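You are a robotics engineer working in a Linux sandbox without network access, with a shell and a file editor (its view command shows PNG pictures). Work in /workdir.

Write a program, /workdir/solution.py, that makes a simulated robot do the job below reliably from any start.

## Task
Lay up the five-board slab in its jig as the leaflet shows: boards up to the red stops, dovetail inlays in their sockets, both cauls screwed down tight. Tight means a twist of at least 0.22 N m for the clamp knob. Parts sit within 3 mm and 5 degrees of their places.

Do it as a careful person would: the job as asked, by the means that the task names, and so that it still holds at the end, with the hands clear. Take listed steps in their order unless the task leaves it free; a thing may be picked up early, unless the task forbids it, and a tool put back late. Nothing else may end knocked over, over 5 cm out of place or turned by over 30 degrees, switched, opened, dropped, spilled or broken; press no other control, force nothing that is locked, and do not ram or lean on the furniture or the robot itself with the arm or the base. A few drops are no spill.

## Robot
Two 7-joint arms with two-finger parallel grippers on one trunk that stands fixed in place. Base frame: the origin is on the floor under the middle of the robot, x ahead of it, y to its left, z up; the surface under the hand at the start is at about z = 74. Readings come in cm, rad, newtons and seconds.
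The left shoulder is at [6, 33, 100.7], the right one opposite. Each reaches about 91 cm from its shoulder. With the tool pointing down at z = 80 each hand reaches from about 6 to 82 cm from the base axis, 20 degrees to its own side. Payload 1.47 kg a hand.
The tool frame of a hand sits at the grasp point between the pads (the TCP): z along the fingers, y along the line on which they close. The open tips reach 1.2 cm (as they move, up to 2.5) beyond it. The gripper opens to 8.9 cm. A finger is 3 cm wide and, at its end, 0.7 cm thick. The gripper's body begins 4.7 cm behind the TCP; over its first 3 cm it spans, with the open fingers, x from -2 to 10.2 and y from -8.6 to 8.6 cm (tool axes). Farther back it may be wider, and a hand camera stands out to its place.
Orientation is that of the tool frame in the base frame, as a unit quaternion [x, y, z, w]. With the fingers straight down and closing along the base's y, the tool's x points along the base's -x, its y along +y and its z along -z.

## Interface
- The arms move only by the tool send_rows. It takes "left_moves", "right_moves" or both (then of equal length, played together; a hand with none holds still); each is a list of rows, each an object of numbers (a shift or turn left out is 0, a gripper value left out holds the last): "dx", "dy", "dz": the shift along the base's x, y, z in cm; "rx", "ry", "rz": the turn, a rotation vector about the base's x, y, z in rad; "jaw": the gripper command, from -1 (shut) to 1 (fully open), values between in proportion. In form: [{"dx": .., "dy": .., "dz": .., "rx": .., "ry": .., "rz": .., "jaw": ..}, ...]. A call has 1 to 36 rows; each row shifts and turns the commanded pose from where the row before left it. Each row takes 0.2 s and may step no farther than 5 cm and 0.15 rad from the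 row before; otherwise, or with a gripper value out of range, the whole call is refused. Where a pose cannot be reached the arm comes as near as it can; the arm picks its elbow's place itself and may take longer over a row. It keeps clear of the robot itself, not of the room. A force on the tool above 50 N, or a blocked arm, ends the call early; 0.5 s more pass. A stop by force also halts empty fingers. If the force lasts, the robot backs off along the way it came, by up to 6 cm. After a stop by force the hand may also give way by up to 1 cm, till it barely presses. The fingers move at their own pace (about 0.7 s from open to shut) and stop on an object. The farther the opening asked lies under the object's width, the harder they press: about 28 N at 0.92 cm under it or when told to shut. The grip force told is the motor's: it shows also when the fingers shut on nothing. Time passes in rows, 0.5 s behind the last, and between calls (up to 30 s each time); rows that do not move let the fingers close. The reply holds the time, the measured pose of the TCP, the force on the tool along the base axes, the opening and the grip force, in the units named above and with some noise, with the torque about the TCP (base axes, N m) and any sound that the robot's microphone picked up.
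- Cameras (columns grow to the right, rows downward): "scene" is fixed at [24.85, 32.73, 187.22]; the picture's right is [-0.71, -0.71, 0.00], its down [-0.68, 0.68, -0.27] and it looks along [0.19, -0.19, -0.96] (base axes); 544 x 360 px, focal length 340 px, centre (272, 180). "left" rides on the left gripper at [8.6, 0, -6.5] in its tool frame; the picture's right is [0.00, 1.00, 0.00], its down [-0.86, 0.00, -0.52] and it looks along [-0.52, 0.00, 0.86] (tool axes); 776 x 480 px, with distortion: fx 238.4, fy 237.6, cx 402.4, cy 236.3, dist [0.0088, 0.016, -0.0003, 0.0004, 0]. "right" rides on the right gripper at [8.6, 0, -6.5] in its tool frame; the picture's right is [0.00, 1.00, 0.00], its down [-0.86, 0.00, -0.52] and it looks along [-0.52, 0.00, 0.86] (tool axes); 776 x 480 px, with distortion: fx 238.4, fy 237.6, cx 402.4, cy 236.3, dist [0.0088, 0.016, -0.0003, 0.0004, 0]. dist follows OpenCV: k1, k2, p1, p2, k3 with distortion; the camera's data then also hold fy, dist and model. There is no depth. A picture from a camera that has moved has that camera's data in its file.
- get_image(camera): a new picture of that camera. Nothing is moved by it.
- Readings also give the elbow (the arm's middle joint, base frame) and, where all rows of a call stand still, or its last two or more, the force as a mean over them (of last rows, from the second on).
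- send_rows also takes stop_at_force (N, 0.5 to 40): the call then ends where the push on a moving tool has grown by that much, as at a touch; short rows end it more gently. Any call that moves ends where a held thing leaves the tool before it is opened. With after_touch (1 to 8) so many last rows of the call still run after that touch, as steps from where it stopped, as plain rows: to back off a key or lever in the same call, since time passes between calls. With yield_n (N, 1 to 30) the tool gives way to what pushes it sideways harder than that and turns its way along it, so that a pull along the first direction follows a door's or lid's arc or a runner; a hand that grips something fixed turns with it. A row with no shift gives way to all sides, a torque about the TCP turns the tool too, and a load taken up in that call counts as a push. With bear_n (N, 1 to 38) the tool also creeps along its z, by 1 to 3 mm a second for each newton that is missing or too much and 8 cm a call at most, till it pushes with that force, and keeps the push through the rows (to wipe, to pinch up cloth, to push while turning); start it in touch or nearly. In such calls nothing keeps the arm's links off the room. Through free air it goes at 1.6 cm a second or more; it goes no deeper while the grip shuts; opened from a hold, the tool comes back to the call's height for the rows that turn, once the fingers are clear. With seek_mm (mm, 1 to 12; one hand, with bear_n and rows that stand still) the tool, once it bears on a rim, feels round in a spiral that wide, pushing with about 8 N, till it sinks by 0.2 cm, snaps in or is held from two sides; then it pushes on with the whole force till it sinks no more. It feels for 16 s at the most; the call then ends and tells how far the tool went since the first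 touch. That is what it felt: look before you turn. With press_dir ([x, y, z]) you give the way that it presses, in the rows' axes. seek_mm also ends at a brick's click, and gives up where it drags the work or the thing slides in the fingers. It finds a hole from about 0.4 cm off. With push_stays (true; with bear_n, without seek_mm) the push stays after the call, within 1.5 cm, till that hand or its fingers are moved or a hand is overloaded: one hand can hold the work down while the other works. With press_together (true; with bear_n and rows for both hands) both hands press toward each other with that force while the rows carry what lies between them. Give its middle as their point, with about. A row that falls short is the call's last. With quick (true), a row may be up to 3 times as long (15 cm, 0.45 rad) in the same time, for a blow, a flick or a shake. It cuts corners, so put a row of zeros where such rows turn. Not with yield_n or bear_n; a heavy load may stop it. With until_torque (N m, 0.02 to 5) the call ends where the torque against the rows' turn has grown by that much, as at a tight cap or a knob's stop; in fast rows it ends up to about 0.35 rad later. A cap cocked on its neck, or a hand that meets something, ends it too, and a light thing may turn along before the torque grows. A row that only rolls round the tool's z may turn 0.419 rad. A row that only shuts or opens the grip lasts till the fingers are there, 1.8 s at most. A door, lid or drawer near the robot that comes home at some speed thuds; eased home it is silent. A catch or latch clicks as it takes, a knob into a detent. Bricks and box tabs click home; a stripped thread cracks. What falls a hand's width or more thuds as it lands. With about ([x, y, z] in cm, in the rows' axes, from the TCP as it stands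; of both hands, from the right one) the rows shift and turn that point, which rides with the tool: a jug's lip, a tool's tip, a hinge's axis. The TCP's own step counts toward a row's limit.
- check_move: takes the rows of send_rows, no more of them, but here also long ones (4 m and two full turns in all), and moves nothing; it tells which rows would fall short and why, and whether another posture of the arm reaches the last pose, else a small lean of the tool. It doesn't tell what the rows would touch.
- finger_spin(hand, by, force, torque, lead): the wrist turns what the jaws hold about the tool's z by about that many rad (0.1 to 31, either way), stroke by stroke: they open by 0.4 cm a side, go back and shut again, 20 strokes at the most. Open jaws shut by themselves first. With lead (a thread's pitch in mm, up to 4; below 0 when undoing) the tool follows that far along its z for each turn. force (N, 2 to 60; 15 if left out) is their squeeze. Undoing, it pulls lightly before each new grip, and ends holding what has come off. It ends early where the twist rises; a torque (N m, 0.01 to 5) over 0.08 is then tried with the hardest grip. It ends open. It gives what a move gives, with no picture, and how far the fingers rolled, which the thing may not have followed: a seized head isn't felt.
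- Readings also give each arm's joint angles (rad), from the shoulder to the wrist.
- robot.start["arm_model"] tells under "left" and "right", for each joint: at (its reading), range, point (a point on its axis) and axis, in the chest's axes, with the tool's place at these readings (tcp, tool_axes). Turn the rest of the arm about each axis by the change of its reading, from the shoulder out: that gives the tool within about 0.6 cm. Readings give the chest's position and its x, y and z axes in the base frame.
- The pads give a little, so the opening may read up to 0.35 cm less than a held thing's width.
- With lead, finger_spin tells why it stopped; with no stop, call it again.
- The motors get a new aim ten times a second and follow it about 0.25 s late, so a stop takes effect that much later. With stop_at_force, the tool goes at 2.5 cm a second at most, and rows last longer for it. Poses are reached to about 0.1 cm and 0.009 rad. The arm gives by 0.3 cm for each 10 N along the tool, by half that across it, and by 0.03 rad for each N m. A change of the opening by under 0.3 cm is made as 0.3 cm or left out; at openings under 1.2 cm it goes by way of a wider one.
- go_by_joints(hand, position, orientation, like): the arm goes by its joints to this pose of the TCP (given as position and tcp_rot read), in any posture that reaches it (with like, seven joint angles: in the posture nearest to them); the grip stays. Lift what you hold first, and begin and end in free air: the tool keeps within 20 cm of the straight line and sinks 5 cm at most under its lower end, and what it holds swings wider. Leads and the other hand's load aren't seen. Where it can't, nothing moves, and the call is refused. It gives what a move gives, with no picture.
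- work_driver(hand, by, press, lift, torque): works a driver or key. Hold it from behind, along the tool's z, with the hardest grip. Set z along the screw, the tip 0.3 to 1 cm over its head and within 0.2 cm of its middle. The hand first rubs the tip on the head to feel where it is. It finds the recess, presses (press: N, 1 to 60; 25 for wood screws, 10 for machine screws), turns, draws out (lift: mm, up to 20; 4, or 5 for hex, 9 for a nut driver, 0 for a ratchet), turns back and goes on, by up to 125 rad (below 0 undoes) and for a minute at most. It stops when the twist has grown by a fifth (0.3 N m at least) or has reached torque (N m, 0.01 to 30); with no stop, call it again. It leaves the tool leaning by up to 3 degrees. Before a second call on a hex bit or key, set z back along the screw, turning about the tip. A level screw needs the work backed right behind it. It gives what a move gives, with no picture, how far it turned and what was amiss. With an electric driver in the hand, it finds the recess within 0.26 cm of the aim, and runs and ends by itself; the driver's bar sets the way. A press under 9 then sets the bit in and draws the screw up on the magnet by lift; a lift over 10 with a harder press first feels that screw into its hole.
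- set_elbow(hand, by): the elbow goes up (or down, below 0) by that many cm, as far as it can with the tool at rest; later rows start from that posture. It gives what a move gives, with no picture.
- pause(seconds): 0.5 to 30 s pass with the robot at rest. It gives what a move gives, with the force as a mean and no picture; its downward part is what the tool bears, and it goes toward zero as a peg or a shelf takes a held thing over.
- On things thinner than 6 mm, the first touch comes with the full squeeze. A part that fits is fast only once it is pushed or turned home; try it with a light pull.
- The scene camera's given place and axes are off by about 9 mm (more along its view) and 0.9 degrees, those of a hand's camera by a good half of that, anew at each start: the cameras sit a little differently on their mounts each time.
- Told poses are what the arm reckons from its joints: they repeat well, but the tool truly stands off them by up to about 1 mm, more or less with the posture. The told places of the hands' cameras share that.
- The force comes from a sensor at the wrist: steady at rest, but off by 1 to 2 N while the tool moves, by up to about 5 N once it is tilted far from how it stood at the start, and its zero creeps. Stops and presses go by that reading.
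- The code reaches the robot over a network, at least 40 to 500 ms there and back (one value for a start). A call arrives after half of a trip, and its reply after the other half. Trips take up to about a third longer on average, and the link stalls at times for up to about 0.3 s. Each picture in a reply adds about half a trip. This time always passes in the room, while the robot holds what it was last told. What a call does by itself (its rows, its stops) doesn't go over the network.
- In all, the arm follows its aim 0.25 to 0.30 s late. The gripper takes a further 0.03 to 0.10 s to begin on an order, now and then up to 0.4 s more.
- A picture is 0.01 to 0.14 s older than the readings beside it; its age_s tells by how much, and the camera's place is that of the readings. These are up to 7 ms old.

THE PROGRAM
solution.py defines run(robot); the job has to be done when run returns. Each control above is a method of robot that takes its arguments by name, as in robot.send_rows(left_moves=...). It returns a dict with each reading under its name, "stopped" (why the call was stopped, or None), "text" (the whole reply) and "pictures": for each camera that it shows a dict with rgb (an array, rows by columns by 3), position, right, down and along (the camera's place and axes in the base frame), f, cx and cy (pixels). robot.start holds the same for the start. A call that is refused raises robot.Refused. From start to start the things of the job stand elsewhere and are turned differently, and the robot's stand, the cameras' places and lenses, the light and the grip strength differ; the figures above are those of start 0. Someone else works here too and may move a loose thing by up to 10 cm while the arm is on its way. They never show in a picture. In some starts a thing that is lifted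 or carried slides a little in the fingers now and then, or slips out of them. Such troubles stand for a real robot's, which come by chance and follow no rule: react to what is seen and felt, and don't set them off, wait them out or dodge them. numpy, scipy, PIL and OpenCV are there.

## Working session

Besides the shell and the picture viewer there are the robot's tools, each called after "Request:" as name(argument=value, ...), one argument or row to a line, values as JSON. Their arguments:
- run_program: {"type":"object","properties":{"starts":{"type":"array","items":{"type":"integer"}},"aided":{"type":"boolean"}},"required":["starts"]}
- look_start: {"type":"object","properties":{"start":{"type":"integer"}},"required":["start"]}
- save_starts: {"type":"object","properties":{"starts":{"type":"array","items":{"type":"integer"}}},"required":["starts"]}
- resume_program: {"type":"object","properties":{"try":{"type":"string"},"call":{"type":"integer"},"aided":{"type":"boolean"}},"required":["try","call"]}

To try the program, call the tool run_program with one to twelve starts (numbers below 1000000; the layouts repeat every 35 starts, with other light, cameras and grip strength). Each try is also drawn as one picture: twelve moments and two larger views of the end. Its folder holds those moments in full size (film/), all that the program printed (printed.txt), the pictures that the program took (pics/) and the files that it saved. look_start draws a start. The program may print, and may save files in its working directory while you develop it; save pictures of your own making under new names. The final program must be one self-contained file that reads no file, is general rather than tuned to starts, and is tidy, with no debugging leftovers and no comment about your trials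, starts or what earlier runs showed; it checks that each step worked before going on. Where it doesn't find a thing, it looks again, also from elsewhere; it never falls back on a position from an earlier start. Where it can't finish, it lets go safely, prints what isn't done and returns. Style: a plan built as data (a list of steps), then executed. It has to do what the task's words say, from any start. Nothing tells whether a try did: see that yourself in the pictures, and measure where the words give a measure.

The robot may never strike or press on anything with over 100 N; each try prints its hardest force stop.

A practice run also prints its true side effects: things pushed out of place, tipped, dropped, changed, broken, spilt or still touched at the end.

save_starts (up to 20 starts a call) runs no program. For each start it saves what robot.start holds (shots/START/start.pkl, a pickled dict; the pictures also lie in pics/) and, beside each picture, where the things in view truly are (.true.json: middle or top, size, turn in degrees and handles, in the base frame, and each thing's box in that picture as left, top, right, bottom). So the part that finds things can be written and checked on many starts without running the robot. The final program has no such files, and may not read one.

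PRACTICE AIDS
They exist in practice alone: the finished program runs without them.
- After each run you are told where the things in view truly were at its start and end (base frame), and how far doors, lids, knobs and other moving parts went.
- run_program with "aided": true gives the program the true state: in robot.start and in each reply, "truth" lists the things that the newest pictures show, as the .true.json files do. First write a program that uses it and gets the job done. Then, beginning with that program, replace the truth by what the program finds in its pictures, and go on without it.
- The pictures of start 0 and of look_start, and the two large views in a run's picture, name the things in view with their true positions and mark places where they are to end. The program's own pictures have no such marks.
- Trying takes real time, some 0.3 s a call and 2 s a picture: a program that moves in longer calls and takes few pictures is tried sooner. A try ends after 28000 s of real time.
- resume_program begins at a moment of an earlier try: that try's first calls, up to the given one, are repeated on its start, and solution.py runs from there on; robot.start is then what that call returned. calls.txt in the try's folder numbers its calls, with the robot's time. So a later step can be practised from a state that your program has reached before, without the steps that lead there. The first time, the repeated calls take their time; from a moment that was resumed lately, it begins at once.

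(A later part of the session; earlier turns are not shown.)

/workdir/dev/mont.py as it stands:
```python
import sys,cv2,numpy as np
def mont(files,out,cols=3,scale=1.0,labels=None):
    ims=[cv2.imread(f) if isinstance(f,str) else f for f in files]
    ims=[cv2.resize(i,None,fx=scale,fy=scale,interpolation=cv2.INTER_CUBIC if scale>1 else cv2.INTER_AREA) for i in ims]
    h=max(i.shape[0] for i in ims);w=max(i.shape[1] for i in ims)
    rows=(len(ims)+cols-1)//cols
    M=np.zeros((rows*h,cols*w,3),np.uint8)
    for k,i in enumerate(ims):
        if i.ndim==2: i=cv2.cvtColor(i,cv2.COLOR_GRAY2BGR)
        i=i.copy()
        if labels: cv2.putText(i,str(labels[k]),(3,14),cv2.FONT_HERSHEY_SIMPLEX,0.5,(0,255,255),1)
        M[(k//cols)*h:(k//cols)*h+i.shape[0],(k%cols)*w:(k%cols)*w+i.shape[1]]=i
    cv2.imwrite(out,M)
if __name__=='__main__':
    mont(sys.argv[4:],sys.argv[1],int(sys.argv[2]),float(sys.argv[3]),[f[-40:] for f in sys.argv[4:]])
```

Request:
run_program(
  starts=[103,108,111,114,117,118,120,122,123,132,134,139],
)

```text
start 103: the program ran to its end; ended at 5195 s after 2264 calls; force stops 0; side effects: none; picture: runs/025_start103/film.png
truly, at the start (base frame, cm): grey slab board middle [55.8, 36.5, 75.0], turned -89.0 degrees; dovetail inlay middle [67.1, -40.6, 75.2], turned 177.0 degrees; dovetail inlay middle [39.0, -22.7, 75.2], turned 113.0 degrees; pink slab board middle [71.3, 36.2, 75.0], turned -96.0 degrees; dovetail inlay middle [38.3, -10.0, 75.2], turned 67.0 degrees; dovetail inlay middle [36.9, -17.0, 75.2], turned -22.0 degrees; cream slab board middle [38.9, 35.7, 75.0], turned -88.0 degrees; dovetail inlay middle [81.2, -34.7, 75.2], turned -66.0 degrees; red slab board middle [62.3, 34.3, 75.0], turned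 92.0 degrees; dovetail inlay middle [71.6, -40.2, 75.2], turned 9.0 degrees; dovetail inlay middle [61.0, -41.8, 75.2], turned -46.0 degrees; brown slab board middle [48.2, 35.9, 75.0], turned -91.0 degrees; clamping caul middle [55.5, -14.5, 75.0], turned -90.0 degrees; clamping caul middle [63.0, -23.8, 75.0], turned -91.0 degrees; clamp knob middle [40.6, -49.7, 75.0], turned -90.0 degrees; clamp knob middle [55.8, -35.7, 75.0], turned 101.0 degrees
truly, at the end (base frame, cm): grey slab board middle [47.8, 5.0, 78.0], turned -90.0 degrees; dovetail inlay middle [58.8, 3.6, 79.2], turned -90.0 degrees; dovetail inlay middle [63.2, 9.4, 79.2], turned 90.0 degrees; pink slab board middle [52.2, 5.0, 78.0], turned -90.0 degrees; dovetail inlay middle [50.0, 11.0, 79.2], turned 90.0 degrees; dovetail inlay middle [54.4, -1.2, 79.2], turned -90.0 degrees; cream slab board middle [56.6, 5.0, 78.0], turned -90.0 degrees; dovetail inlay middle [50.0, 2.0, 79.2], turned -90.0 degrees; red slab board middle [61.0, 5.0, 78.0], turned -90.0 degrees; dovetail inlay middle [63.2, -0.2, 79.2], turned 90.0 degrees; dovetail inlay middle [54.4, 7.0, 79.2], turned 90.0 degrees; brown slab board middle [65.4, 5.0, 78.0], turned -90.0 degrees; clamping caul middle [55.5, -5.5, 80.0], turned -90.0 degrees; clamping caul middle [55.5, 15.4, 80.0], turned 90.0 degrees; clamp knob middle [69.5, -5.5, 82.1], turned 113.0 degrees; clamp knob middle [41.5, 15.5, 82.0], turned 136.0 degrees
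run down the near right knob: the knob could not be brought into a good grip
run down the near right knob: no way to grip the knob
run down the near right knob: no way to grip the knob
run down the near right knob: no way to grip the knob
run down the near right knob: no way to grip the knob
run down the near right knob: no way to grip the knob
run down the near right knob: no way to grip the knob
run down the near right knob: no way to grip the knob
run down the near right knob: no way to grip the knob
run down the near right knob: no way to grip the knob
Not done: run down the near right knob; tighten the right knobs; check the slab; clear the hands

start 108: the program ran to its end; ended at 2355 s after 1129 calls; force stops 0; side effects: none; picture: runs/025_start108/film.png
truly, at the start (base frame, cm): grey slab board middle [59.6, 33.5, 75.0], turned -90.0 degrees; dovetail inlay middle [55.6, -37.0, 75.2], turned -11.0 degrees; dovetail inlay middle [75.3, -35.4, 75.2], turned 175.0 degrees; pink slab board middle [86.8, 41.9, 75.0], turned -34.0 degrees; dovetail inlay middle [47.8, -26.9, 75.2], turned -52.0 degrees; dovetail inlay middle [51.0, -43.6, 75.2], turned -155.0 degrees; cream slab board middle [46.6, 34.8, 75.0], turned -91.0 degrees; dovetail inlay middle [88.4, -36.8, 75.2], turned -153.0 degrees; red slab board middle [68.0, 33.4, 75.0], turned 81.0 degrees; dovetail inlay middle [43.7, -10.1, 75.2], turned 50.0 degrees; dovetail inlay middle [80.8, 5.5, 75.2], turned -97.0 degrees; brown slab board middle [53.4, 36.5, 75.0], turned -91.0 degrees; clamping caul middle [63.4, -14.5, 75.0], turned 85.0 degrees; clamping caul middle [60.7, -20.9, 75.0], turned -92.0 degrees; clamp knob middle [41.7, -32.6, 75.0], turned -8.0 degrees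; clamp knob middle [66.4, -27.7, 75.0], turned 114.0 degrees
truly, at the end (base frame, cm): grey slab board middle [52.8, 5.0, 78.0], turned -90.0 degrees; dovetail inlay middle [68.1, -0.1, 79.2], turned 90.0 degrees; dovetail inlay middle [59.3, 7.0, 79.2], turned -90.0 degrees; pink slab board middle [57.2, 5.0, 78.0], turned -90.0 degrees; dovetail inlay middle [63.7, 3.6, 79.2], turned 90.0 degrees; dovetail inlay middle [59.4, -1.1, 79.2], turned -90.0 degrees; cream slab board middle [61.6, 5.0, 78.0], turned -90.0 degrees; dovetail inlay middle [55.0, 2.0, 79.2], turned -90.0 degrees; red slab board middle [66.0, 5.0, 78.0], turned -90.0 degrees; dovetail inlay middle [68.1, 9.5, 79.2], turned 90.0 degrees; dovetail inlay middle [55.0, 11.0, 79.2], turned -90.0 degrees; brown slab board middle [70.4, 5.0, 78.0], turned -90.0 degrees; clamping caul middle [60.6, -5.5, 80.0], turned 90.0 degrees; clamping caul middle [60.5, 15.6, 80.0], turned 90.0 degrees; clamp knob middle [74.5, 15.5, 82.0], turned -27.0 degrees; clamp knob middle [46.5, 15.5, 82.0], turned 137.0 degrees
set inlay 2 between brown and red: the inlay is no longer where it was
The slab is laid up and clamped.

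start 111: the program ran to its end; ended at 1690 s after 1006 calls; force stops 0; side effects: none; picture: runs/025_start111/film.png
truly, at the start (base frame, cm): grey slab board middle [54.9, 34.2, 75.0], turned -92.0 degrees; dovetail inlay middle [37.3, 5.8, 75.2], turned -15.0 degrees; dovetail inlay middle [55.3, -44.9, 75.2], turned 139.0 degrees; pink slab board middle [78.6, 46.2, 75.0], turned -56.0 degrees; dovetail inlay middle [47.9, -44.1, 75.2], turned -132.0 degrees; dovetail inlay middle [63.3, -26.5, 75.2], turned 166.0 degrees; cream slab board middle [39.6, 37.8, 75.0], turned -95.0 degrees; dovetail inlay middle [55.5, -28.6, 75.2], turned 56.0 degrees; red slab board middle [61.8, 33.7, 75.0], turned 87.0 degrees; dovetail inlay middle [78.8, -32.8, 75.2], turned -130.0 degrees; dovetail inlay middle [39.1, -26.7, 75.2], turned 53.0 degrees; brown slab board middle [47.6, 34.3, 75.0], turned -90.0 degrees; clamping caul middle [52.5, -14.5, 75.0], turned -86.0 degrees; clamping caul middle [55.5, -20.7, 75.0], turned -90.0 degrees; clamp knob middle [46.3, -29.6, 75.0], turned 76.0 degrees; clamp knob middle [43.2, -50.5, 75.0], turned 91.0 degrees
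truly, at the end (base frame, cm): grey slab board middle [47.8, 5.0, 78.0], turned -90.0 degrees; dovetail inlay middle [54.4, -1.1, 79.2], turned -90.0 degrees; dovetail inlay middle [54.4, 7.1, 79.2], turned -90.0 degrees; pink slab board middle [52.2, 5.0, 78.0], turned -90.0 degrees; dovetail inlay middle [63.2, -0.1, 79.2], turned -90.0 degrees; dovetail inlay middle [50.0, 11.1, 79.2], turned -90.0 degrees; cream slab board middle [56.6, 5.0, 78.0], turned -90.0 degrees; dovetail inlay middle [58.8, 3.7, 79.2], turned 90.0 degrees; red slab board middle [61.0, 5.0, 78.0], turned -90.0 degrees; dovetail inlay middle [50.0, 2.1, 79.2], turned -90.0 degrees; dovetail inlay middle [63.1, 9.4, 79.2], turned 90.0 degrees; brown slab board middle [65.4, 5.0, 78.0], turned -90.0 degrees; clamping caul middle [55.6, 15.6, 80.0], turned 90.0 degrees; clamping caul middle [55.6, -5.5, 80.0], turned -90.0 degrees; clamp knob middle [69.5, 15.5, 82.0], turned 67.0 degrees; clamp knob middle [41.5, -5.5, 82.0], turned 136.0 degrees
lay the pink board: the pink board slipped out of the fingers
The slab is laid up and clamped.

start 114: the program ran to its end; ended at 2191 s after 1303 calls; force stops 0; side effects: none; picture: runs/025_start114/film.png
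truly, at the start (base frame, cm): grey slab board middle [60.8, 41.5, 75.0], turned -89.0 degrees; dovetail inlay middle [61.7, -37.1, 75.2], turned 152.0 degrees; dovetail inlay middle [43.4, -0.7, 75.2], turned 11.0 degrees; pink slab board middle [78.1, 28.7, 75.0], turned 93.0 degrees; dovetail inlay middle [79.5, -18.9, 75.2], turned -92.0 degrees; dovetail inlay middle [56.7, -31.1, 75.2], turned 6.0 degrees; cream slab board middle [46.0, 40.6, 75.0], turned -89.0 degrees; dovetail inlay middle [80.0, -25.8, 75.2], turned -68.0 degrees; red slab board middle [68.2, 41.5, 75.0], turned 91.0 degrees; dovetail inlay middle [52.4, -29.8, 75.2], turned -180.0 degrees; dovetail inlay middle [81.4, 4.6, 75.2], turned -34.0 degrees; brown slab board middle [52.9, 50.9, 75.0], turned 93.0 degrees; clamping caul middle [62.5, -8.1, 75.0], turned -89.0 degrees; clamping caul middle [60.1, -13.8, 75.0], turned -91.0 degrees; clamp knob middle [46.2, -32.3, 75.0], turned 155.0 degrees; clamp knob middle [74.8, -35.1, 75.0], turned 98.0 degrees
truly, at the end (base frame, cm): grey slab board middle [52.8, 10.0, 78.0], turned -90.0 degrees; dovetail inlay middle [55.0, 16.1, 79.2], turned -90.0 degrees; dovetail inlay middle [68.2, 4.8, 79.2], turned 90.0 degrees; pink slab board middle [57.2, 10.0, 78.0], turned -90.0 degrees; dovetail inlay middle [63.8, 8.6, 79.2], turned -90.0 degrees; dovetail inlay middle [59.4, 12.1, 79.2], turned 90.0 degrees; cream slab board middle [61.6, 10.0, 78.0], turned -90.0 degrees; dovetail inlay middle [55.0, 7.1, 79.2], turned -90.0 degrees; red slab board middle [66.0, 10.0, 78.0], turned -90.0 degrees; dovetail inlay middle [59.4, 3.9, 79.2], turned -90.0 degrees; dovetail inlay middle [68.2, 14.5, 79.2], turned -90.0 degrees; brown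 slab board middle [70.4, 10.0, 78.0], turned -90.0 degrees; clamping caul middle [60.6, -0.5, 80.0], turned 90.0 degrees; clamping caul middle [60.6, 20.6, 80.0], turned 90.0 degrees; clamp knob middle [74.5, 20.5, 82.0], turned 170.0 degrees; clamp knob middle [74.5, -0.5, 82.0], turned 70.0 degrees
lay the cream board: the cream board is no longer where it was
lay the cream board: the cream board is no longer where it was
The slab is laid up and clamped.

start 117: the program ran to its end; ended at 1923 s after 1115 calls; force stops 0; side effects: none; picture: runs/025_start117/film.png
truly, at the start (base frame, cm): grey slab board middle [61.1, 41.9, 75.0], turned -91.0 degrees; dovetail inlay middle [47.9, -26.1, 75.2], turned -101.0 degrees; dovetail inlay middle [61.4, -44.7, 75.2], turned -57.0 degrees; pink slab board middle [83.0, 48.3, 75.0], turned -65.0 degrees; dovetail inlay middle [55.8, -33.0, 75.2], turned 25.0 degrees; dovetail inlay middle [43.1, -10.0, 75.2], turned 170.0 degrees; cream slab board middle [44.9, 45.4, 75.0], turned -89.0 degrees; dovetail inlay middle [49.8, -38.1, 75.2], turned -107.0 degrees; red slab board middle [68.2, 41.5, 75.0], turned 91.0 degrees; dovetail inlay middle [55.6, -23.4, 75.2], turned 93.0 degrees; dovetail inlay middle [44.2, -5.0, 75.2], turned 69.0 degrees; brown slab board middle [54.1, 39.4, 75.0], turned -88.0 degrees; clamping caul middle [62.6, -9.6, 75.0], turned -90.0 degrees; clamping caul middle [61.6, -15.7, 75.0], turned -86.0 degrees; clamp knob middle [61.7, -26.5, 75.0], turned -168.0 degrees; clamp knob middle [74.5, -22.6, 75.0], turned -31.0 degrees
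truly, at the end (base frame, cm): grey slab board middle [52.8, 10.0, 78.0], turned -90.0 degrees; dovetail inlay middle [59.4, 12.0, 79.2], turned -90.0 degrees; dovetail inlay middle [55.0, 7.0, 79.2], turned 90.0 degrees; pink slab board middle [57.2, 10.0, 78.0], turned -90.0 degrees; dovetail inlay middle [55.0, 16.1, 79.2], turned 90.0 degrees; dovetail inlay middle [68.2, 14.4, 79.2], turned -90.0 degrees; cream slab board middle [61.6, 10.0, 78.0], turned -90.0 degrees; dovetail inlay middle [59.4, 3.9, 79.2], turned -90.0 degrees; red slab board middle [66.0, 10.0, 78.0], turned -90.0 degrees; dovetail inlay middle [63.8, 8.6, 79.2], turned 90.0 degrees; dovetail inlay middle [68.1, 4.8, 79.2], turned 90.0 degrees; brown slab board middle [70.4, 10.0, 78.0], turned -90.0 degrees; clamping caul middle [60.5, 20.5, 80.0], turned 90.0 degrees; clamping caul middle [60.6, -0.6, 80.0], turned -90.0 degrees; clamp knob middle [46.5, 20.5, 82.0], turned -133.0 degrees; clamp knob middle [74.5, -0.5, 82.0], turned -56.0 degrees
The slab is laid up and clamped.

start 118: the program ran to its end; ended at 2216 s after 1260 calls; force stops 0; side effects: none; picture: runs/025_start118/film.png
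truly, at the start (base frame, cm): grey slab board middle [59.9, 47.5, 75.0], turned -90.0 degrees; dovetail inlay middle [86.6, -18.7, 75.2], turned 106.0 degrees; dovetail inlay middle [64.1, -22.1, 75.2], turned -98.0 degrees; pink slab board middle [80.3, 28.2, 75.0], turned 85.0 degrees; dovetail inlay middle [78.2, -33.6, 75.2], turned -143.0 degrees; dovetail inlay middle [47.6, -23.1, 75.2], turned 170.0 degrees; cream slab board middle [43.6, 47.9, 75.0], turned -91.0 degrees; dovetail inlay middle [71.1, -32.2, 75.2], turned -176.0 degrees; red slab board middle [68.4, 59.3, 75.0], turned 90.0 degrees; dovetail inlay middle [87.7, -26.9, 75.2], turned 5.0 degrees; dovetail inlay middle [53.8, -33.8, 75.2], turned -57.0 degrees; brown slab board middle [53.4, 46.5, 75.0], turned -91.0 degrees; clamping caul middle [61.2, -2.9, 75.0], turned -96.0 degrees; clamping caul middle [59.8, -15.6, 75.0], turned -96.0 degrees; clamp knob middle [72.0, -23.7, 75.0], turned 57.0 degrees; clamp knob middle [57.7, -25.1, 75.0], turned -44.0 degrees
truly, at the end (base frame, cm): grey slab board middle [52.8, 15.0, 78.0], turned -90.0 degrees; dovetail inlay middle [63.8, 13.6, 79.2], turned 90.0 degrees; dovetail inlay middle [68.1, 9.8, 79.2], turned -90.0 degrees; pink slab board middle [57.2, 15.0, 78.0], turned -90.0 degrees; dovetail inlay middle [55.0, 12.0, 79.2], turned -89.0 degrees; dovetail inlay middle [68.2, 19.4, 79.2], turned -90.0 degrees; cream slab board middle [61.6, 15.0, 78.0], turned -90.0 degrees; dovetail inlay middle [59.4, 17.0, 79.2], turned -89.0 degrees; red slab board middle [66.0, 15.0, 78.0], turned -90.0 degrees; dovetail inlay middle [55.0, 21.0, 79.2], turned 91.0 degrees; dovetail inlay middle [59.4, 8.8, 79.2], turned 90.0 degrees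; brown slab board middle [70.4, 15.0, 78.0], turned -90.0 degrees; clamping caul middle [60.5, 4.5, 80.0], turned -90.0 degrees; clamping caul middle [60.6, 25.5, 80.0], turned 90.0 degrees; clamp knob middle [46.5, 25.5, 82.0], turned 87.0 degrees; clamp knob middle [74.5, 25.5, 82.0], turned -50.0 degrees
The slab is laid up and clamped.

start 120: the program ran to its end; ended at 1826 s after 1090 calls; force stops 0; side effects: none; picture: runs/025_start120/film.png
truly, at the start (base frame, cm): grey slab board middle [56.1, 31.4, 75.0], turned -87.0 degrees; dovetail inlay middle [66.0, -45.2, 75.2], turned 52.0 degrees; dovetail inlay middle [78.8, -33.5, 75.2], turned 175.0 degrees; pink slab board middle [73.9, 28.1, 75.0], turned -98.0 degrees; dovetail inlay middle [68.6, -35.7, 75.2], turned -159.0 degrees; dovetail inlay middle [42.6, -20.6, 75.2], turned 63.0 degrees; cream slab board middle [39.7, 29.9, 75.0], turned -90.0 degrees; dovetail inlay middle [68.1, -19.4, 75.2], turned -99.0 degrees; red slab board middle [64.2, 29.7, 75.0], turned 90.0 degrees; dovetail inlay middle [55.4, -17.7, 75.2], turned 9.0 degrees; dovetail inlay middle [58.2, -36.2, 75.2], turned 147.0 degrees; brown slab board middle [48.0, 31.0, 75.0], turned -94.0 degrees; clamping caul middle [73.6, -6.0, 75.0], turned -179.0 degrees; clamping caul middle [54.1, -26.3, 75.0], turned -92.0 degrees; clamp knob middle [85.7, -23.4, 75.0], turned -121.0 degrees; clamp knob middle [47.5, -33.0, 75.0], turned -72.0 degrees
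truly, at the end (base frame, cm): grey slab board middle [47.8, 0.0, 78.0], turned -90.0 degrees; dovetail inlay middle [63.2, -5.1, 79.2], turned 90.0 degrees; dovetail inlay middle [50.0, -3.0, 79.2], turned -90.0 degrees; pink slab board middle [52.2, 0.0, 78.0], turned -90.0 degrees; dovetail inlay middle [58.8, -1.3, 79.2], turned -90.0 degrees; dovetail inlay middle [63.2, 4.4, 79.2], turned 90.0 degrees; cream slab board middle [56.6, 0.0, 78.0], turned -90.0 degrees; dovetail inlay middle [54.4, -6.1, 79.2], turned -90.0 degrees; red slab board middle [61.0, 0.0, 78.0], turned -90.0 degrees; dovetail inlay middle [50.0, 6.1, 79.2], turned 90.0 degrees; dovetail inlay middle [54.4, 2.1, 79.2], turned -90.0 degrees; brown slab board middle [65.4, 0.0, 78.0], turned -90.0 degrees; clamping caul middle [55.6, -10.5, 80.0], turned -90.0 degrees; clamping caul middle [55.6, 10.5, 80.0], turned -90.0 degrees; clamp knob middle [41.5, -10.5, 82.0], turned -131.0 degrees; clamp knob middle [41.5, 10.5, 82.0], turned -44.0 degrees
The slab is laid up and clamped.

start 122: the program ran to its end; ended at 2266 s after 1104 calls; force stops 0; side effects: none; picture: runs/025_start122/film.png
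truly, at the start (base frame, cm): grey slab board middle [61.5, 36.4, 75.0], turned -87.0 degrees; dovetail inlay middle [48.6, -27.7, 75.2], turned -96.0 degrees; dovetail inlay middle [48.9, -37.0, 75.2], turned -75.0 degrees; pink slab board middle [85.9, 42.6, 75.0], turned 84.0 degrees; dovetail inlay middle [48.0, -21.0, 75.2], turned 120.0 degrees; dovetail inlay middle [83.3, -30.1, 75.2], turned -176.0 degrees; cream slab board middle [45.3, 36.2, 75.0], turned -87.0 degrees; dovetail inlay middle [72.1, -39.3, 75.2], turned -177.0 degrees; red slab board middle [71.7, 36.5, 75.0], turned -80.0 degrees; dovetail inlay middle [75.2, -33.3, 75.2], turned 94.0 degrees; dovetail inlay middle [52.4, -48.3, 75.2], turned -111.0 degrees; brown slab board middle [53.5, 39.9, 75.0], turned 93.0 degrees; clamping caul middle [59.0, -13.2, 75.0], turned -93.0 degrees; clamping caul middle [74.3, -21.3, 75.0], turned 92.0 degrees; clamp knob middle [59.6, -27.3, 75.0], turned -156.0 degrees; clamp knob middle [78.0, -49.1, 75.0], turned 158.0 degrees
truly, at the end (base frame, cm): grey slab board middle [52.8, 5.0, 78.0], turned -90.0 degrees; dovetail inlay middle [68.1, -0.1, 79.2], turned -90.0 degrees; dovetail inlay middle [59.4, -1.1, 79.2], turned -90.0 degrees; pink slab board middle [57.2, 5.0, 78.0], turned -90.0 degrees; dovetail inlay middle [68.1, 9.4, 79.2], turned 90.0 degrees; dovetail inlay middle [55.0, 2.0, 79.2], turned -90.0 degrees; cream slab board middle [61.6, 5.0, 78.0], turned -90.0 degrees; dovetail inlay middle [63.7, 3.7, 79.2], turned -90.0 degrees; red slab board middle [66.0, 5.0, 78.0], turned -90.0 degrees; dovetail inlay middle [59.4, 7.1, 79.2], turned 90.0 degrees; dovetail inlay middle [55.0, 11.0, 79.2], turned -90.0 degrees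; brown slab board middle [70.4, 5.0, 78.0], turned -90.0 degrees; clamping caul middle [60.5, 15.6, 80.0], turned 90.0 degrees; clamping caul middle [60.5, -5.4, 80.0], turned 90.0 degrees; clamp knob middle [74.5, 15.5, 82.0], turned -165.0 degrees; clamp knob middle [46.5, -5.5, 82.0], turned 178.0 degrees
set inlay 1 between red and cream: the fingers missed the inlay
The slab is laid up and clamped.

start 123: the program ran to its end; ended at 2306 s after 1299 calls; force stops 0; side effects: none; picture: runs/025_start123/film.png
truly, at the start (base frame, cm): grey slab board middle [61.0, 39.1, 75.0], turned -95.0 degrees; dovetail inlay middle [42.4, -1.9, 75.2], turned -7.0 degrees; dovetail inlay middle [45.1, -40.7, 75.2], turned -33.0 degrees; pink slab board middle [79.7, 25.1, 75.0], turned 89.0 degrees; dovetail inlay middle [58.4, -26.2, 75.2], turned -86.0 degrees; dovetail inlay middle [60.7, -44.1, 75.2], turned 144.0 degrees; cream slab board middle [45.3, 43.8, 75.0], turned -85.0 degrees; dovetail inlay middle [62.8, -35.6, 75.2], turned -64.0 degrees; red slab board middle [71.6, 42.5, 75.0], turned 94.0 degrees; dovetail inlay middle [80.2, -38.2, 75.2], turned 174.0 degrees; dovetail inlay middle [91.4, -17.5, 75.2], turned -116.0 degrees; brown slab board middle [52.9, 38.3, 75.0], turned -90.0 degrees; clamping caul middle [62.3, -10.7, 75.0], turned -89.0 degrees; clamping caul middle [60.5, -15.7, 75.0], turned -90.0 degrees; clamp knob middle [52.2, -33.2, 75.0], turned 144.0 degrees; clamp knob middle [75.6, -26.1, 75.0], turned 18.0 degrees
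truly, at the end (base frame, cm): grey slab board middle [52.8, 10.0, 78.0], turned -90.0 degrees; dovetail inlay middle [68.2, 14.4, 79.2], turned 90.0 degrees; dovetail inlay middle [55.0, 16.0, 79.2], turned 91.0 degrees; pink slab board middle [57.2, 10.0, 78.0], turned -90.0 degrees; dovetail inlay middle [63.7, 8.6, 79.2], turned -90.0 degrees; dovetail inlay middle [59.4, 12.0, 79.2], turned -90.0 degrees; cream slab board middle [61.6, 10.0, 78.0], turned -90.0 degrees; dovetail inlay middle [59.4, 3.9, 79.2], turned -90.0 degrees; red slab board middle [66.0, 10.0, 78.0], turned -90.0 degrees; dovetail inlay middle [55.0, 7.0, 79.2], turned -90.0 degrees; dovetail inlay middle [68.2, 4.9, 79.2], turned -90.0 degrees; brown slab board middle [70.4, 10.0, 78.0], turned -90.0 degrees; clamping caul middle [60.6, 20.5, 80.0], turned -90.0 degrees; clamping caul middle [60.6, -0.5, 80.0], turned -90.0 degrees; clamp knob middle [46.5, 20.5, 82.0], turned -178.0 degrees; clamp knob middle [74.5, -0.5, 82.0], turned -40.0 degrees
lay the pink board: the pink board slipped out of the fingers
set inlay 1 between cream and pink: the inlay is no longer where it was
The slab is laid up and clamped.

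start 132: the program ran to its end; ended at 1486 s after 825 calls; force stops 0; side effects: none; picture: runs/025_start132/film.png
truly, at the start (base frame, cm): grey slab board middle [60.7, 45.4, 75.0], turned -85.0 degrees; dovetail inlay middle [49.1, -33.1, 75.2], turned 127.0 degrees; dovetail inlay middle [42.2, 15.5, 75.2], turned -84.0 degrees; pink slab board middle [76.4, 47.9, 75.0], turned -95.0 degrees; dovetail inlay middle [72.5, -19.6, 75.2], turned 37.0 degrees; dovetail inlay middle [89.0, -18.2, 75.2], turned -57.0 degrees; cream slab board middle [44.5, 43.9, 75.0], turned -79.0 degrees; dovetail inlay middle [60.4, -29.3, 75.2], turned 3.0 degrees; red slab board middle [69.0, 44.1, 75.0], turned 91.0 degrees; dovetail inlay middle [80.9, -5.8, 75.2], turned -170.0 degrees; dovetail inlay middle [54.2, -14.3, 75.2], turned 60.0 degrees; brown slab board middle [53.2, 47.3, 75.0], turned -91.0 degrees; clamping caul middle [60.8, -2.5, 75.0], turned -88.0 degrees; clamping caul middle [76.3, -12.0, 75.0], turned -91.0 degrees; clamp knob middle [60.3, -19.0, 75.0], turned -23.0 degrees; clamp knob middle [68.9, -27.5, 75.0], turned -19.0 degrees
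truly, at the end (base frame, cm): grey slab board middle [52.8, 15.0, 78.0], turned -90.0 degrees; dovetail inlay middle [55.0, 12.1, 79.2], turned -90.0 degrees; dovetail inlay middle [63.7, 13.6, 79.2], turned -90.0 degrees; pink slab board middle [57.2, 15.0, 78.0], turned -90.0 degrees; dovetail inlay middle [59.4, 17.0, 79.2], turned 90.0 degrees; dovetail inlay middle [55.0, 21.0, 79.2], turned 90.0 degrees; cream slab board middle [61.6, 15.0, 78.0], turned -90.0 degrees; dovetail inlay middle [59.3, 8.9, 79.2], turned 90.0 degrees; red slab board middle [66.0, 15.0, 78.0], turned -90.0 degrees; dovetail inlay middle [68.1, 9.9, 79.2], turned -90.0 degrees; dovetail inlay middle [68.1, 19.5, 79.2], turned 90.0 degrees; brown slab board middle [70.4, 15.0, 78.0], turned -90.0 degrees; clamping caul middle [60.8, -2.5, 75.0], turned -88.0 degrees; clamping caul middle [76.4, -12.4, 75.0], turned -90.0 degrees; clamp knob middle [60.3, -19.0, 75.0], turned -23.0 degrees; clamp knob middle [68.9, -27.5, 75.0], turned -19.0 degrees
fit the left caul: the caul is no longer where it was
fit the left caul: the caul catches and does not go in
fit the left caul: the caul is no longer where it was
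fit the left caul: the caul is no longer where it was
fit the left caul: the caul is no longer where it was
fit the left caul: the caul is no longer where it was
fit the left caul: the caul is no longer where it was
fit the left caul: the caul is no longer where it was
fit the left caul: the caul is no longer where it was
fit the left caul: the caul is no longer where it was
Not done: fit the left caul; fit the right caul; run down the far left knob; run down the near left knob; tighten the left knobs; run down the far right knob; run down the near right knob; tighten the right knobs; check the slab; clear the hands

start 134: the program ran to its end; ended at 1959 s after 1115 calls; force stops 0; side effects: none; picture: runs/025_start134/film.png
truly, at the start (base frame, cm): grey slab board middle [61.1, 48.2, 75.0], turned -92.0 degrees; dovetail inlay middle [44.1, -28.2, 75.2], turned -132.0 degrees; dovetail inlay middle [69.8, -16.2, 75.2], turned -34.0 degrees; pink slab board middle [80.4, 43.7, 75.0], turned -78.0 degrees; dovetail inlay middle [76.1, -16.8, 75.2], turned -98.0 degrees; dovetail inlay middle [69.6, -39.2, 75.2], turned -168.0 degrees; cream slab board middle [45.1, 44.8, 75.0], turned -85.0 degrees; dovetail inlay middle [76.1, -27.4, 75.2], turned -176.0 degrees; red slab board middle [68.2, 45.4, 75.0], turned 91.0 degrees; dovetail inlay middle [61.1, -16.3, 75.2], turned -155.0 degrees; dovetail inlay middle [79.0, -4.1, 75.2], turned -102.0 degrees; brown slab board middle [52.8, 47.3, 75.0], turned -87.0 degrees; clamping caul middle [57.6, -3.9, 75.0], turned -85.0 degrees; clamping caul middle [61.5, -10.4, 75.0], turned -89.0 degrees; clamp knob middle [64.0, -23.0, 75.0], turned 101.0 degrees; clamp knob middle [88.4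, -11.3, 75.0], turned -68.0 degrees
truly, at the end (base frame, cm): grey slab board middle [52.8, 15.0, 78.0], turned -90.0 degrees; dovetail inlay middle [59.4, 8.9, 79.2], turned -90.0 degrees; dovetail inlay middle [68.1, 9.9, 79.2], turned 90.0 degrees; pink slab board middle [57.2, 15.0, 78.0], turned -90.0 degrees; dovetail inlay middle [59.4, 17.1, 79.2], turned -90.0 degrees; dovetail inlay middle [55.0, 12.0, 79.2], turned -90.0 degrees; cream slab board middle [61.6, 15.0, 78.0], turned -90.0 degrees; dovetail inlay middle [55.0, 21.0, 79.2], turned -90.0 degrees; red slab board middle [66.0, 15.0, 78.0], turned -90.0 degrees; dovetail inlay middle [63.8, 13.7, 79.2], turned -90.0 degrees; dovetail inlay middle [68.1, 19.4, 79.2], turned -90.0 degrees; brown slab board middle [70.4, 15.0, 78.0], turned -90.0 degrees; clamping caul middle [60.6, 25.5, 80.0], turned -90.0 degrees; clamping caul middle [60.6, 4.5, 80.0], turned -90.0 degrees; clamp knob middle [46.5, 25.5, 82.0], turned 137.0 degrees; clamp knob middle [46.5, 4.5, 82.0], turned -88.0 degrees
lay the cream board: the cream board is no longer where it was
The slab is laid up and clamped.

start 139: the program ran to its end; ended at 2219 s after 1104 calls; force stops 0; side effects: none; picture: runs/025_start139/film.png
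truly, at the start (base frame, cm): grey slab board middle [61.4, 45.5, 75.0], turned -88.0 degrees; dovetail inlay middle [66.9, -26.0, 75.2], turned 76.0 degrees; dovetail inlay middle [72.1, -16.1, 75.2], turned -68.0 degrees; pink slab board middle [84.9, 50.3, 75.0], turned 100.0 degrees; dovetail inlay middle [44.9, -2.0, 75.2], turned -156.0 degrees; dovetail inlay middle [80.7, -21.0, 75.2], turned 112.0 degrees; cream slab board middle [46.0, 43.4, 75.0], turned -90.0 degrees; dovetail inlay middle [87.6, -27.2, 75.2], turned -53.0 degrees; red slab board middle [68.5, 45.5, 75.0], turned 89.0 degrees; dovetail inlay middle [46.8, -23.7, 75.2], turned 8.0 degrees; dovetail inlay middle [65.1, -18.5, 75.2], turned 147.0 degrees; brown slab board middle [54.1, 49.7, 75.0], turned -93.0 degrees; clamping caul middle [64.2, -2.4, 75.0], turned 89.0 degrees; clamping caul middle [64.0, -8.3, 75.0], turned -93.0 degrees; clamp knob middle [52.7, -15.4, 75.0], turned 67.0 degrees; clamp knob middle [90.1, -15.9, 75.0], turned 47.0 degrees
truly, at the end (base frame, cm): grey slab board middle [52.8, 15.0, 78.0], turned -90.0 degrees; dovetail inlay middle [59.4, 8.8, 79.2], turned 91.0 degrees; dovetail inlay middle [63.8, 13.7, 79.2], turned -90.0 degrees; pink slab board middle [57.2, 15.0, 78.0], turned -90.0 degrees; dovetail inlay middle [68.2, 9.9, 79.2], turned -90.0 degrees; dovetail inlay middle [55.0, 21.0, 79.2], turned 90.0 degrees; cream slab board middle [61.6, 15.0, 78.0], turned -90.0 degrees; dovetail inlay middle [55.0, 12.0, 79.2], turned 91.0 degrees; red slab board middle [66.0, 15.0, 78.0], turned -90.0 degrees; dovetail inlay middle [68.2, 19.5, 79.2], turned 90.0 degrees; dovetail inlay middle [59.4, 17.0, 79.2], turned -89.0 degrees; brown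 slab board middle [70.4, 15.0, 78.0], turned -90.0 degrees; clamping caul middle [60.6, 4.6, 80.0], turned -90.0 degrees; clamping caul middle [60.6, 25.6, 80.0], turned 90.0 degrees; clamp knob middle [74.5, 25.5, 82.0], turned 66.0 degrees; clamp knob middle [46.5, 4.5, 82.0], turned 93.0 degrees
The slab is laid up and clamped.
```

```bash
cd /workdir; ls runs/025_start103/film; ls runs/025_start103/pics | grep png | sort -n | awk -F_ '$1>900' | tr '\n' ' ' | sed 's/.png//g; s/ight//g; s/eft//g' | cut -c1-1500; python3 - <<'E'
import cv2,numpy as np,glob
fs=sorted(glob.glob('/workdir/runs/025_start103/film/*'))
ims=[cv2.imread(f) for f in fs[6:]]
h,w=ims[0].shape[:2]
ims=[cv2.resize(i[int(.1*h):int(.9*h),int(.3*w):int(.98*w)],(510,375),interpolation=cv2.INTER_CUBIC) for i in ims]
cv2.imwrite('/workdir/view/m.png',np.vstack([np.hstack(ims[:3]),np.hstack(ims[3:])]))
E
```

```text
00_0s.png
01_104s.png
02_215s.png
03_533s.png
04_908s.png
05_1238s.png
06_1904s.png
07_2491s.png
08_3078s.png
09_3790s.png
10_4423s.png
11_5195s.png
917_r 921_r 927_r 994_r 997_r 1000_r 1003_r 1006_r 1009_r 1012_r 1015_r 1019_r 1022_r 1025_r 1033_r 1036_r 1039_r 1042_r 1045_r 1048_r 1057_r 1060_r 1063_r 1066_r 1069_r 1072_r 1088_l 1091_l 1094_l 1097_l 1100_l 1103_l 1115_r 1118_r 1122_r 1125_r 1128_r 1131_r 1141_r 1144_r 1147_r 1150_r 1153_r 1156_r 1168_l 1171_l 1174_l 1177_l 1180_l 1183_l 1193_l 1196_l 1199_l 1203_l 1206_l 1209_l 1220_r 1223_r 1226_r 1229_r 1232_r 1235_r 1246_r 1249_r 1252_r 1255_r 1258_r 1261_r 1272_l 1275_l 1278_l 1281_l 1284_l 1287_l 1304_r 1307_r 1310_r 1313_r 1316_r 1319_r 1329_r 1332_r 1335_r 1338_r 1341_r 1345_r 1348_r 1351_r 1354_r 1357_r 1360_r 1363_r 1366_r 1369_r 1372_r 1375_r 1378_r 1386_r 1389_r 1392_r 1396_r 1399_r 1402_r 1412_r 1415_r 1418_r 1421_r 1424_r 1427_r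 1430_r 1433_r 1436_r 1439_r 1442_r 1445_r 1448_r 1451_r 1455_r 1458_r 1461_r 1464_r 1467_r 1470_r 1473_r 1476_r 1479_r 1482_r 1485_r 1488_r 1491_r 1494_r 1497_r 1500_r 1503_r 1506_r 1510_l 1514_r 1517_r 1523_l 1526_l 1531_l 1534_l 1537_l 1540_l 1543_l 1546_l 1549_l 1552_l 1555_l 1558_l 1561_l 1564_l 1567_l 1570_l 1573_l 1576_l 1579_l 1582_l 1585_l 1588_l 1592_l 1595_l 1598_l 1601_l 1604_l 1607_l 1610_l 1613_l 1617_r 1620_r 1623_r 1626_r 1631_l 1635_r 1638_r 1642_l 1645_l 1650_l 1653_l 1656_l 1659_l 1662_l 1665_l 1669_l 1672_l 1675_l 1678_l 1681_l 1684_l 1687_l 1690_l 1693_l 1696_l 1699_l 1702_l 1705_l 1708_l 1711_l 1714_l 1717_l 1720_l 1723_l 1726_l 1729_l 1732_l 1737_r 1740_r 1743_r 1747_r 1752_l 1756_r 1759_r 1763_l 1766_l 1771_l 
```

View /workdir/view/m.png

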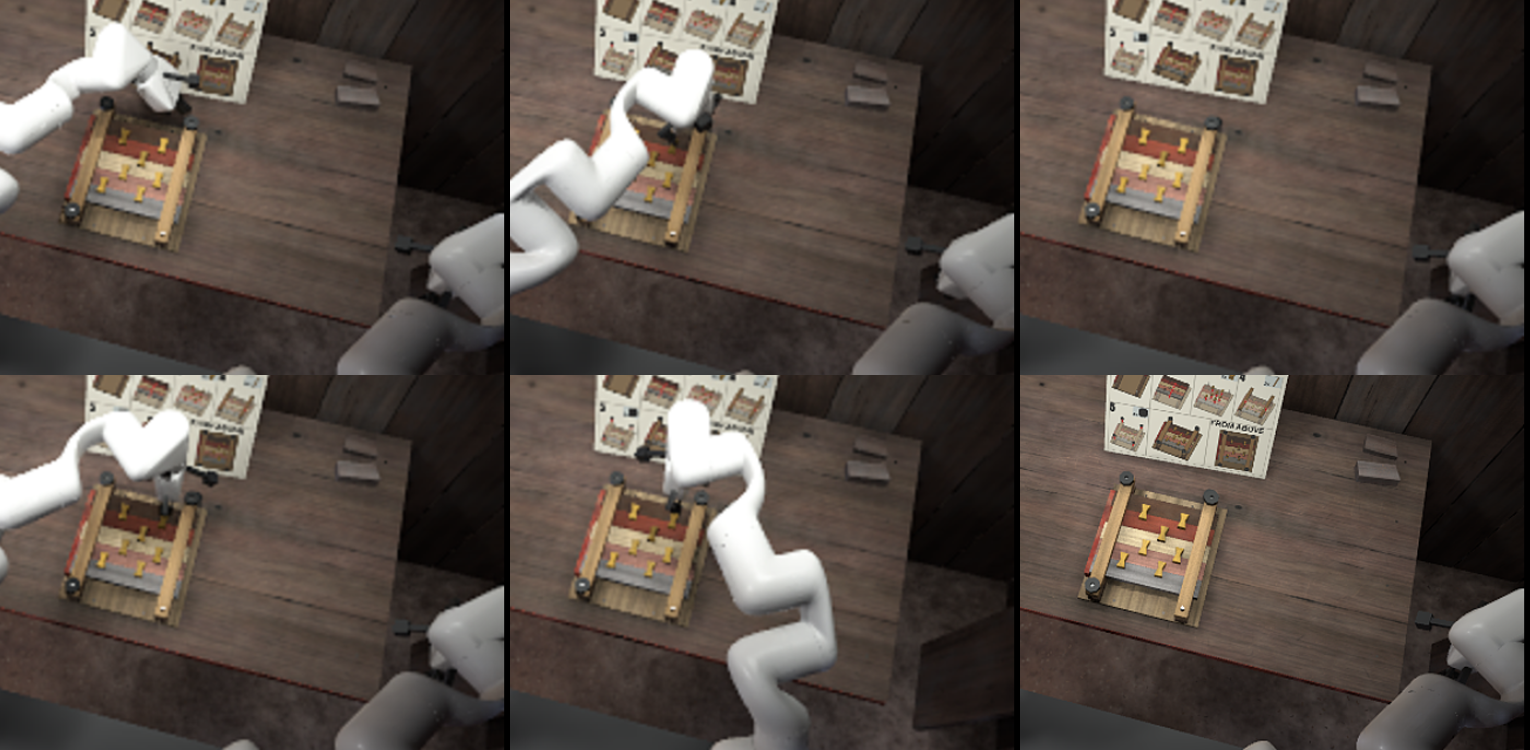

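```bash
cd /workdir && ls runs/025_start103/pics | grep png | sort -n | awk -F_ '$1>640 && $1<930' | tr '\n' ' ' | sed 's/.png//g; s/ight//g; s/eft//g'; python3 dev/mont.py view/m.png 3 0.66 $(for n in 927_right 994_right 1000_right 1006_right 1019_right 1025_right 1088_left 1100_left 1510_left; do echo runs/025_start103/pics/$n.png; done) runs/024_start103/pics/{708,712,716}_right.png
```

```text
644_r 648_r 652_r 665_l 669_l 675_l 736_r 740_r 746_r 917_r 921_r 927_r 
```

View /workdir/view/m.png

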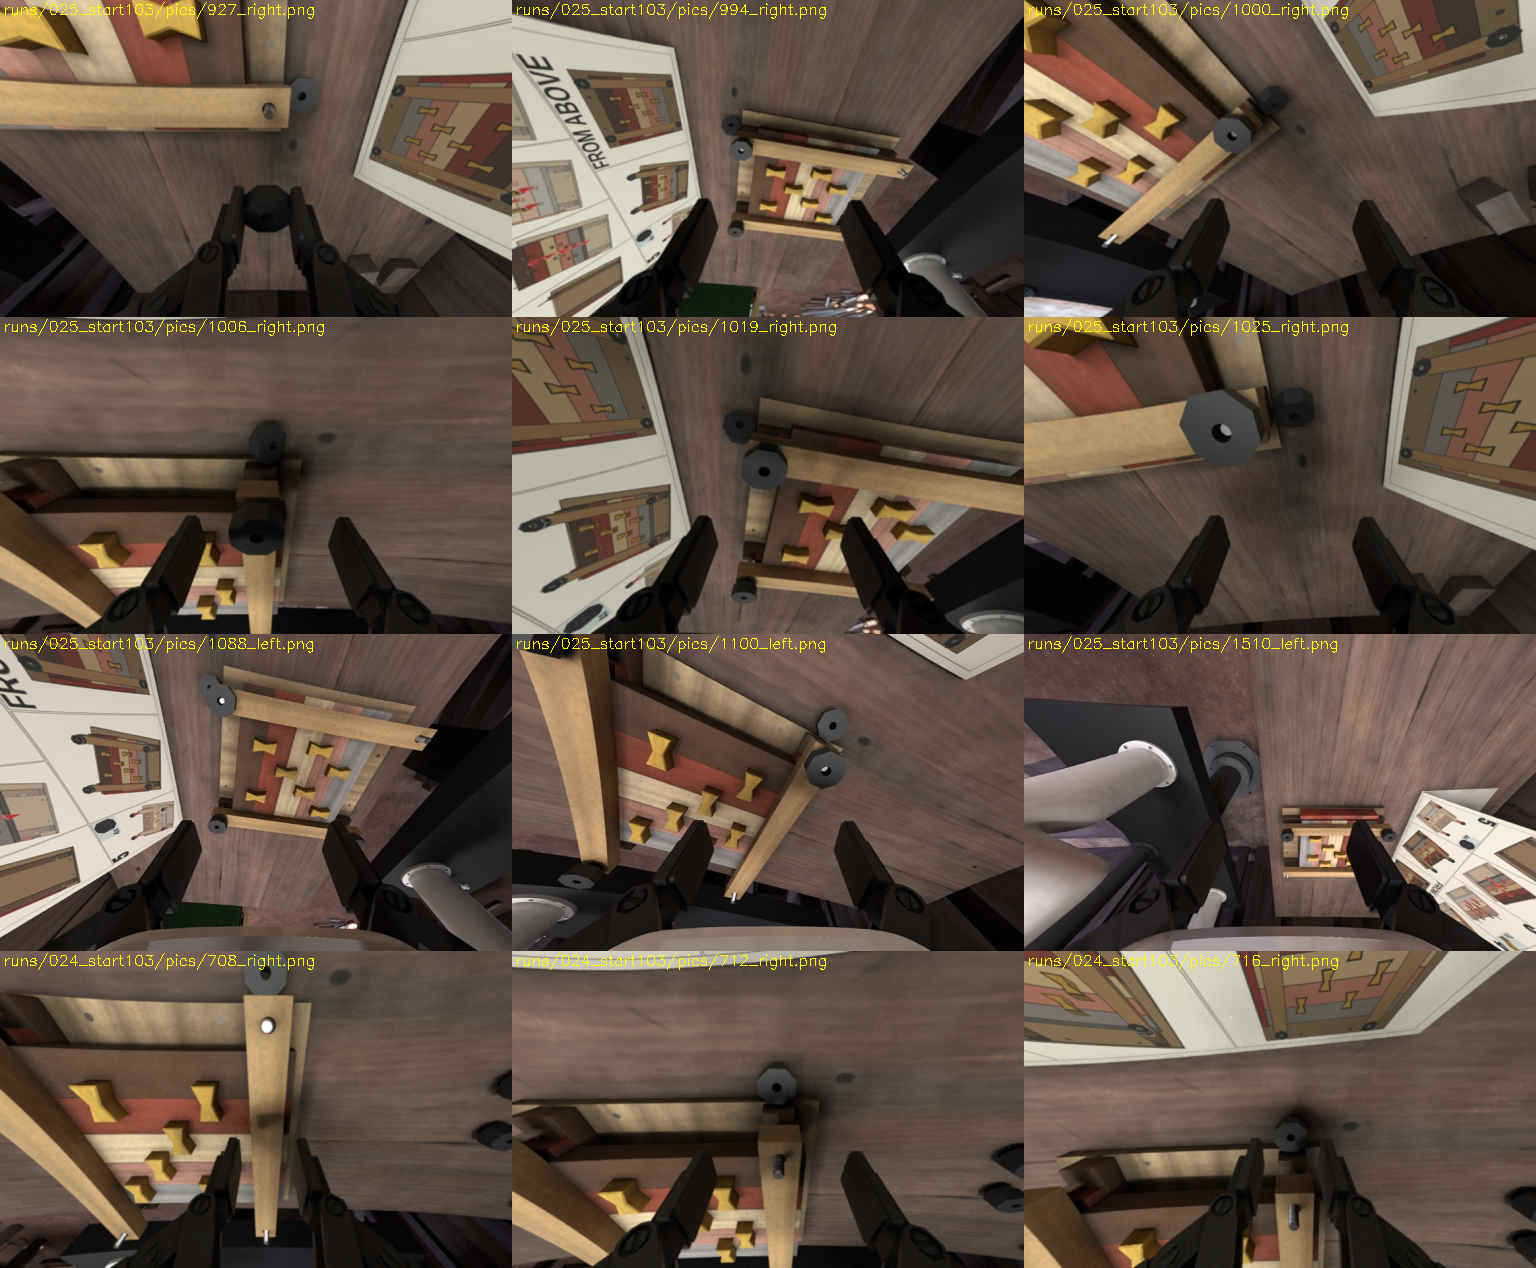

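```bash
cd /workdir; ls runs/025_start132/pics | grep png | sort -n | awk -F_ '$1>560' | tr '\n' ' ' | sed 's/.png//g; s/ight//g; s/eft//g'; sed -n '/def resting_places/,$p' dev/src/d_bench.py
```

```text
564_l 568_r 571_r 575_l 580_l 585_l 589_l 594_l 599_l 604_l 609_l 613_l 617_l 622_l 627_l 632_l 635_l 639_l 644_l 649_l 655_l 658_l 663_l 668_l 673_l 678_l 681_l 685_l 691_l 696_l 702_l 705_l 718_l 722_r 725_r 728_r 732_r 740_r 743_r 747_r 750_r 754_r 762_r 765_r 768_r 771_r 775_r 784_r 787_r 790_r 793_r 797_r 805_r 808_r 811_r 814_r 818_r 827_r 830_r 833_r 836_r 840_r 848_r 851_r 854_r 857_r 861_r 870_r 873_r 876_r 879_r 883_r     def resting_places(self, thing):
        """Free spots beside the jig, or on the slab, where a part can be set down to be gripped anew."""
        if thing.kind.small:
            spots = [(x, y, 0) for x in (-13, -8, -3, 2, 7, 12) for y in (-20, -25, -30, -36, -42, 21, 30)]
            if sum(other.placed for other in self.things) >= len(BOARDS):
                spots += [(x, y, SLAB_TOP) for x in (-7.7, -3.3, 1.1, 5.5) for y in (-RAIL_Y, RAIL_Y - 0.5)]
        elif thing.kind is CAUL:
            spots = [(x, y, 0) for x in (-3, 2) for y in (-19, -22, -26, -30, -35)]
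        else:
            spots = [(x, y, 0) for x in (-13, -7, 0, 7, 12) for y in (31, 36)]
        for spot in spots:
            turns = range(0, 360, 45 if thing.kind.small else 180)
            poses = [self.jig @ pose_at(*spot, yaw) for yaw in turns]
            lift = 1.6 if spot[2] else 0
            for pose in poses:
                if self.clearance(apply(raised(pose, lift), thing.kind.shape.points[::3]), ignore=thing) > 1.5:
                    yield pose

    def attitudes(self, thing):
        """Pairs of a pose at which to let a part go and the pose in which it then lies, in its resting place's frame.

        A part on its side is let go on an edge, so near to upright that it falls that way, or else
        as it is. One that is upside down is first laid on its side.
        """
        kind = thing.kind
        face = kind.face_toward(thing.pose[2, :3])
        righting = (20 if kind.small else 41, 0)
        angles = {1: [(0, 0)], 0: [righting, (90, 90)], -1: [(105, 90), (180, 180)]}[round(face[2])]
        for pair, face in product(angles, [(0, 1, 0), (0, -1, 0)] if face[2] < 0 else [face]):
            poses = [kind.tipped(np.eye(4), face, angle) for angle in pair]
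            yield [raised(pose, -kind.heights(pose).min()) for pose in poses]

    def landings(self, arms, thing, attitude, toward):
        """The (arm, grip, place) for setting a part down in an attitude, one for each place, the handiest first."""
        def can_let_go(grip):
            tool = attitude @ grip.tool
            return (tool[2, 2] < -0.55 and abs(tool[2, 1]) < (0.4 if thing.kind.small else 0.8)
                    and hand_bottom(tool, grip.width + 1.3) > 0.05)

        holds = (hold for hold in self.holds(arms, thing, thing.pose, False)
                 if can_let_go(hold[2]) and self.opening_for(thing.pose @ hold[2].tool, hold[2].width, thing))
        options, used = [], set()
        for (cost, arm, grip), place in product(islice(holds, 24), self.resting_places(thing)):
            tool = place @ attitude @ grip.tool
            turn = abs(arm.posture(tool)[2] - arm.posture(thing.pose @ grip.tool)[2])
            way = distance(thing.pose, tool) + distance(tool, toward)
            options.append((cost + arm.effort(tool) + turn / 200 + way / 30 + 8 * (1 + tool[2, 2]), arm, grip, place))
        for cost, arm, grip, place in sorted(options, key=lambda option: option[0]):
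            tool = place @ attitude @ grip.tool
            if np.isfinite(cost) and id(place) not in used and self.opening_for(tool, grip.width, thing, (1.3,)):
                used.add(id(place))
                yield arm, grip, place

    def relay(self, arms, thing, goals):
        """The (arm, grip, pose of letting go, pose of rest) after which a part can go to a goal, or is better off."""
        for let_go, rest in self.attitudes(thing):
            better = None
            for arm, grip, place in self.landings(arms, thing, let_go, goals[0]):
                plan = arm, grip, place @ let_go, place @ rest
                if self.transfer(arms, thing, place @ rest, goals):
                    return plan
                handier = distance(place, HANDY_SPOT) < distance(thing.pose, HANDY_SPOT) - 4
                if handier or slant(rest) < slant(thing.pose) - FLAT:
                    better = better or plan
            if better:
                return better
        return None
```

```bash
cd /workdir && python3 dev/mont.py view/m.png 3 0.66 $(for n in 564_left 568_right 571_right 575_left 580_left 585_left 594_left 627_left 649_left 718_left 750_right 754_right; do echo runs/025_start132/pics/$n.png; done);  ls runs/025_start132/pics | grep png | sort -n | awk -F_ '$1>470 && $1<566' | tr '\n' ' ' | sed 's/.png//g; s/ight//g; s/eft//g'
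```

```text
476_l 489_l 494_r 498_r 504_r 517_r 545_r 551_l 556_l 564_l 
```

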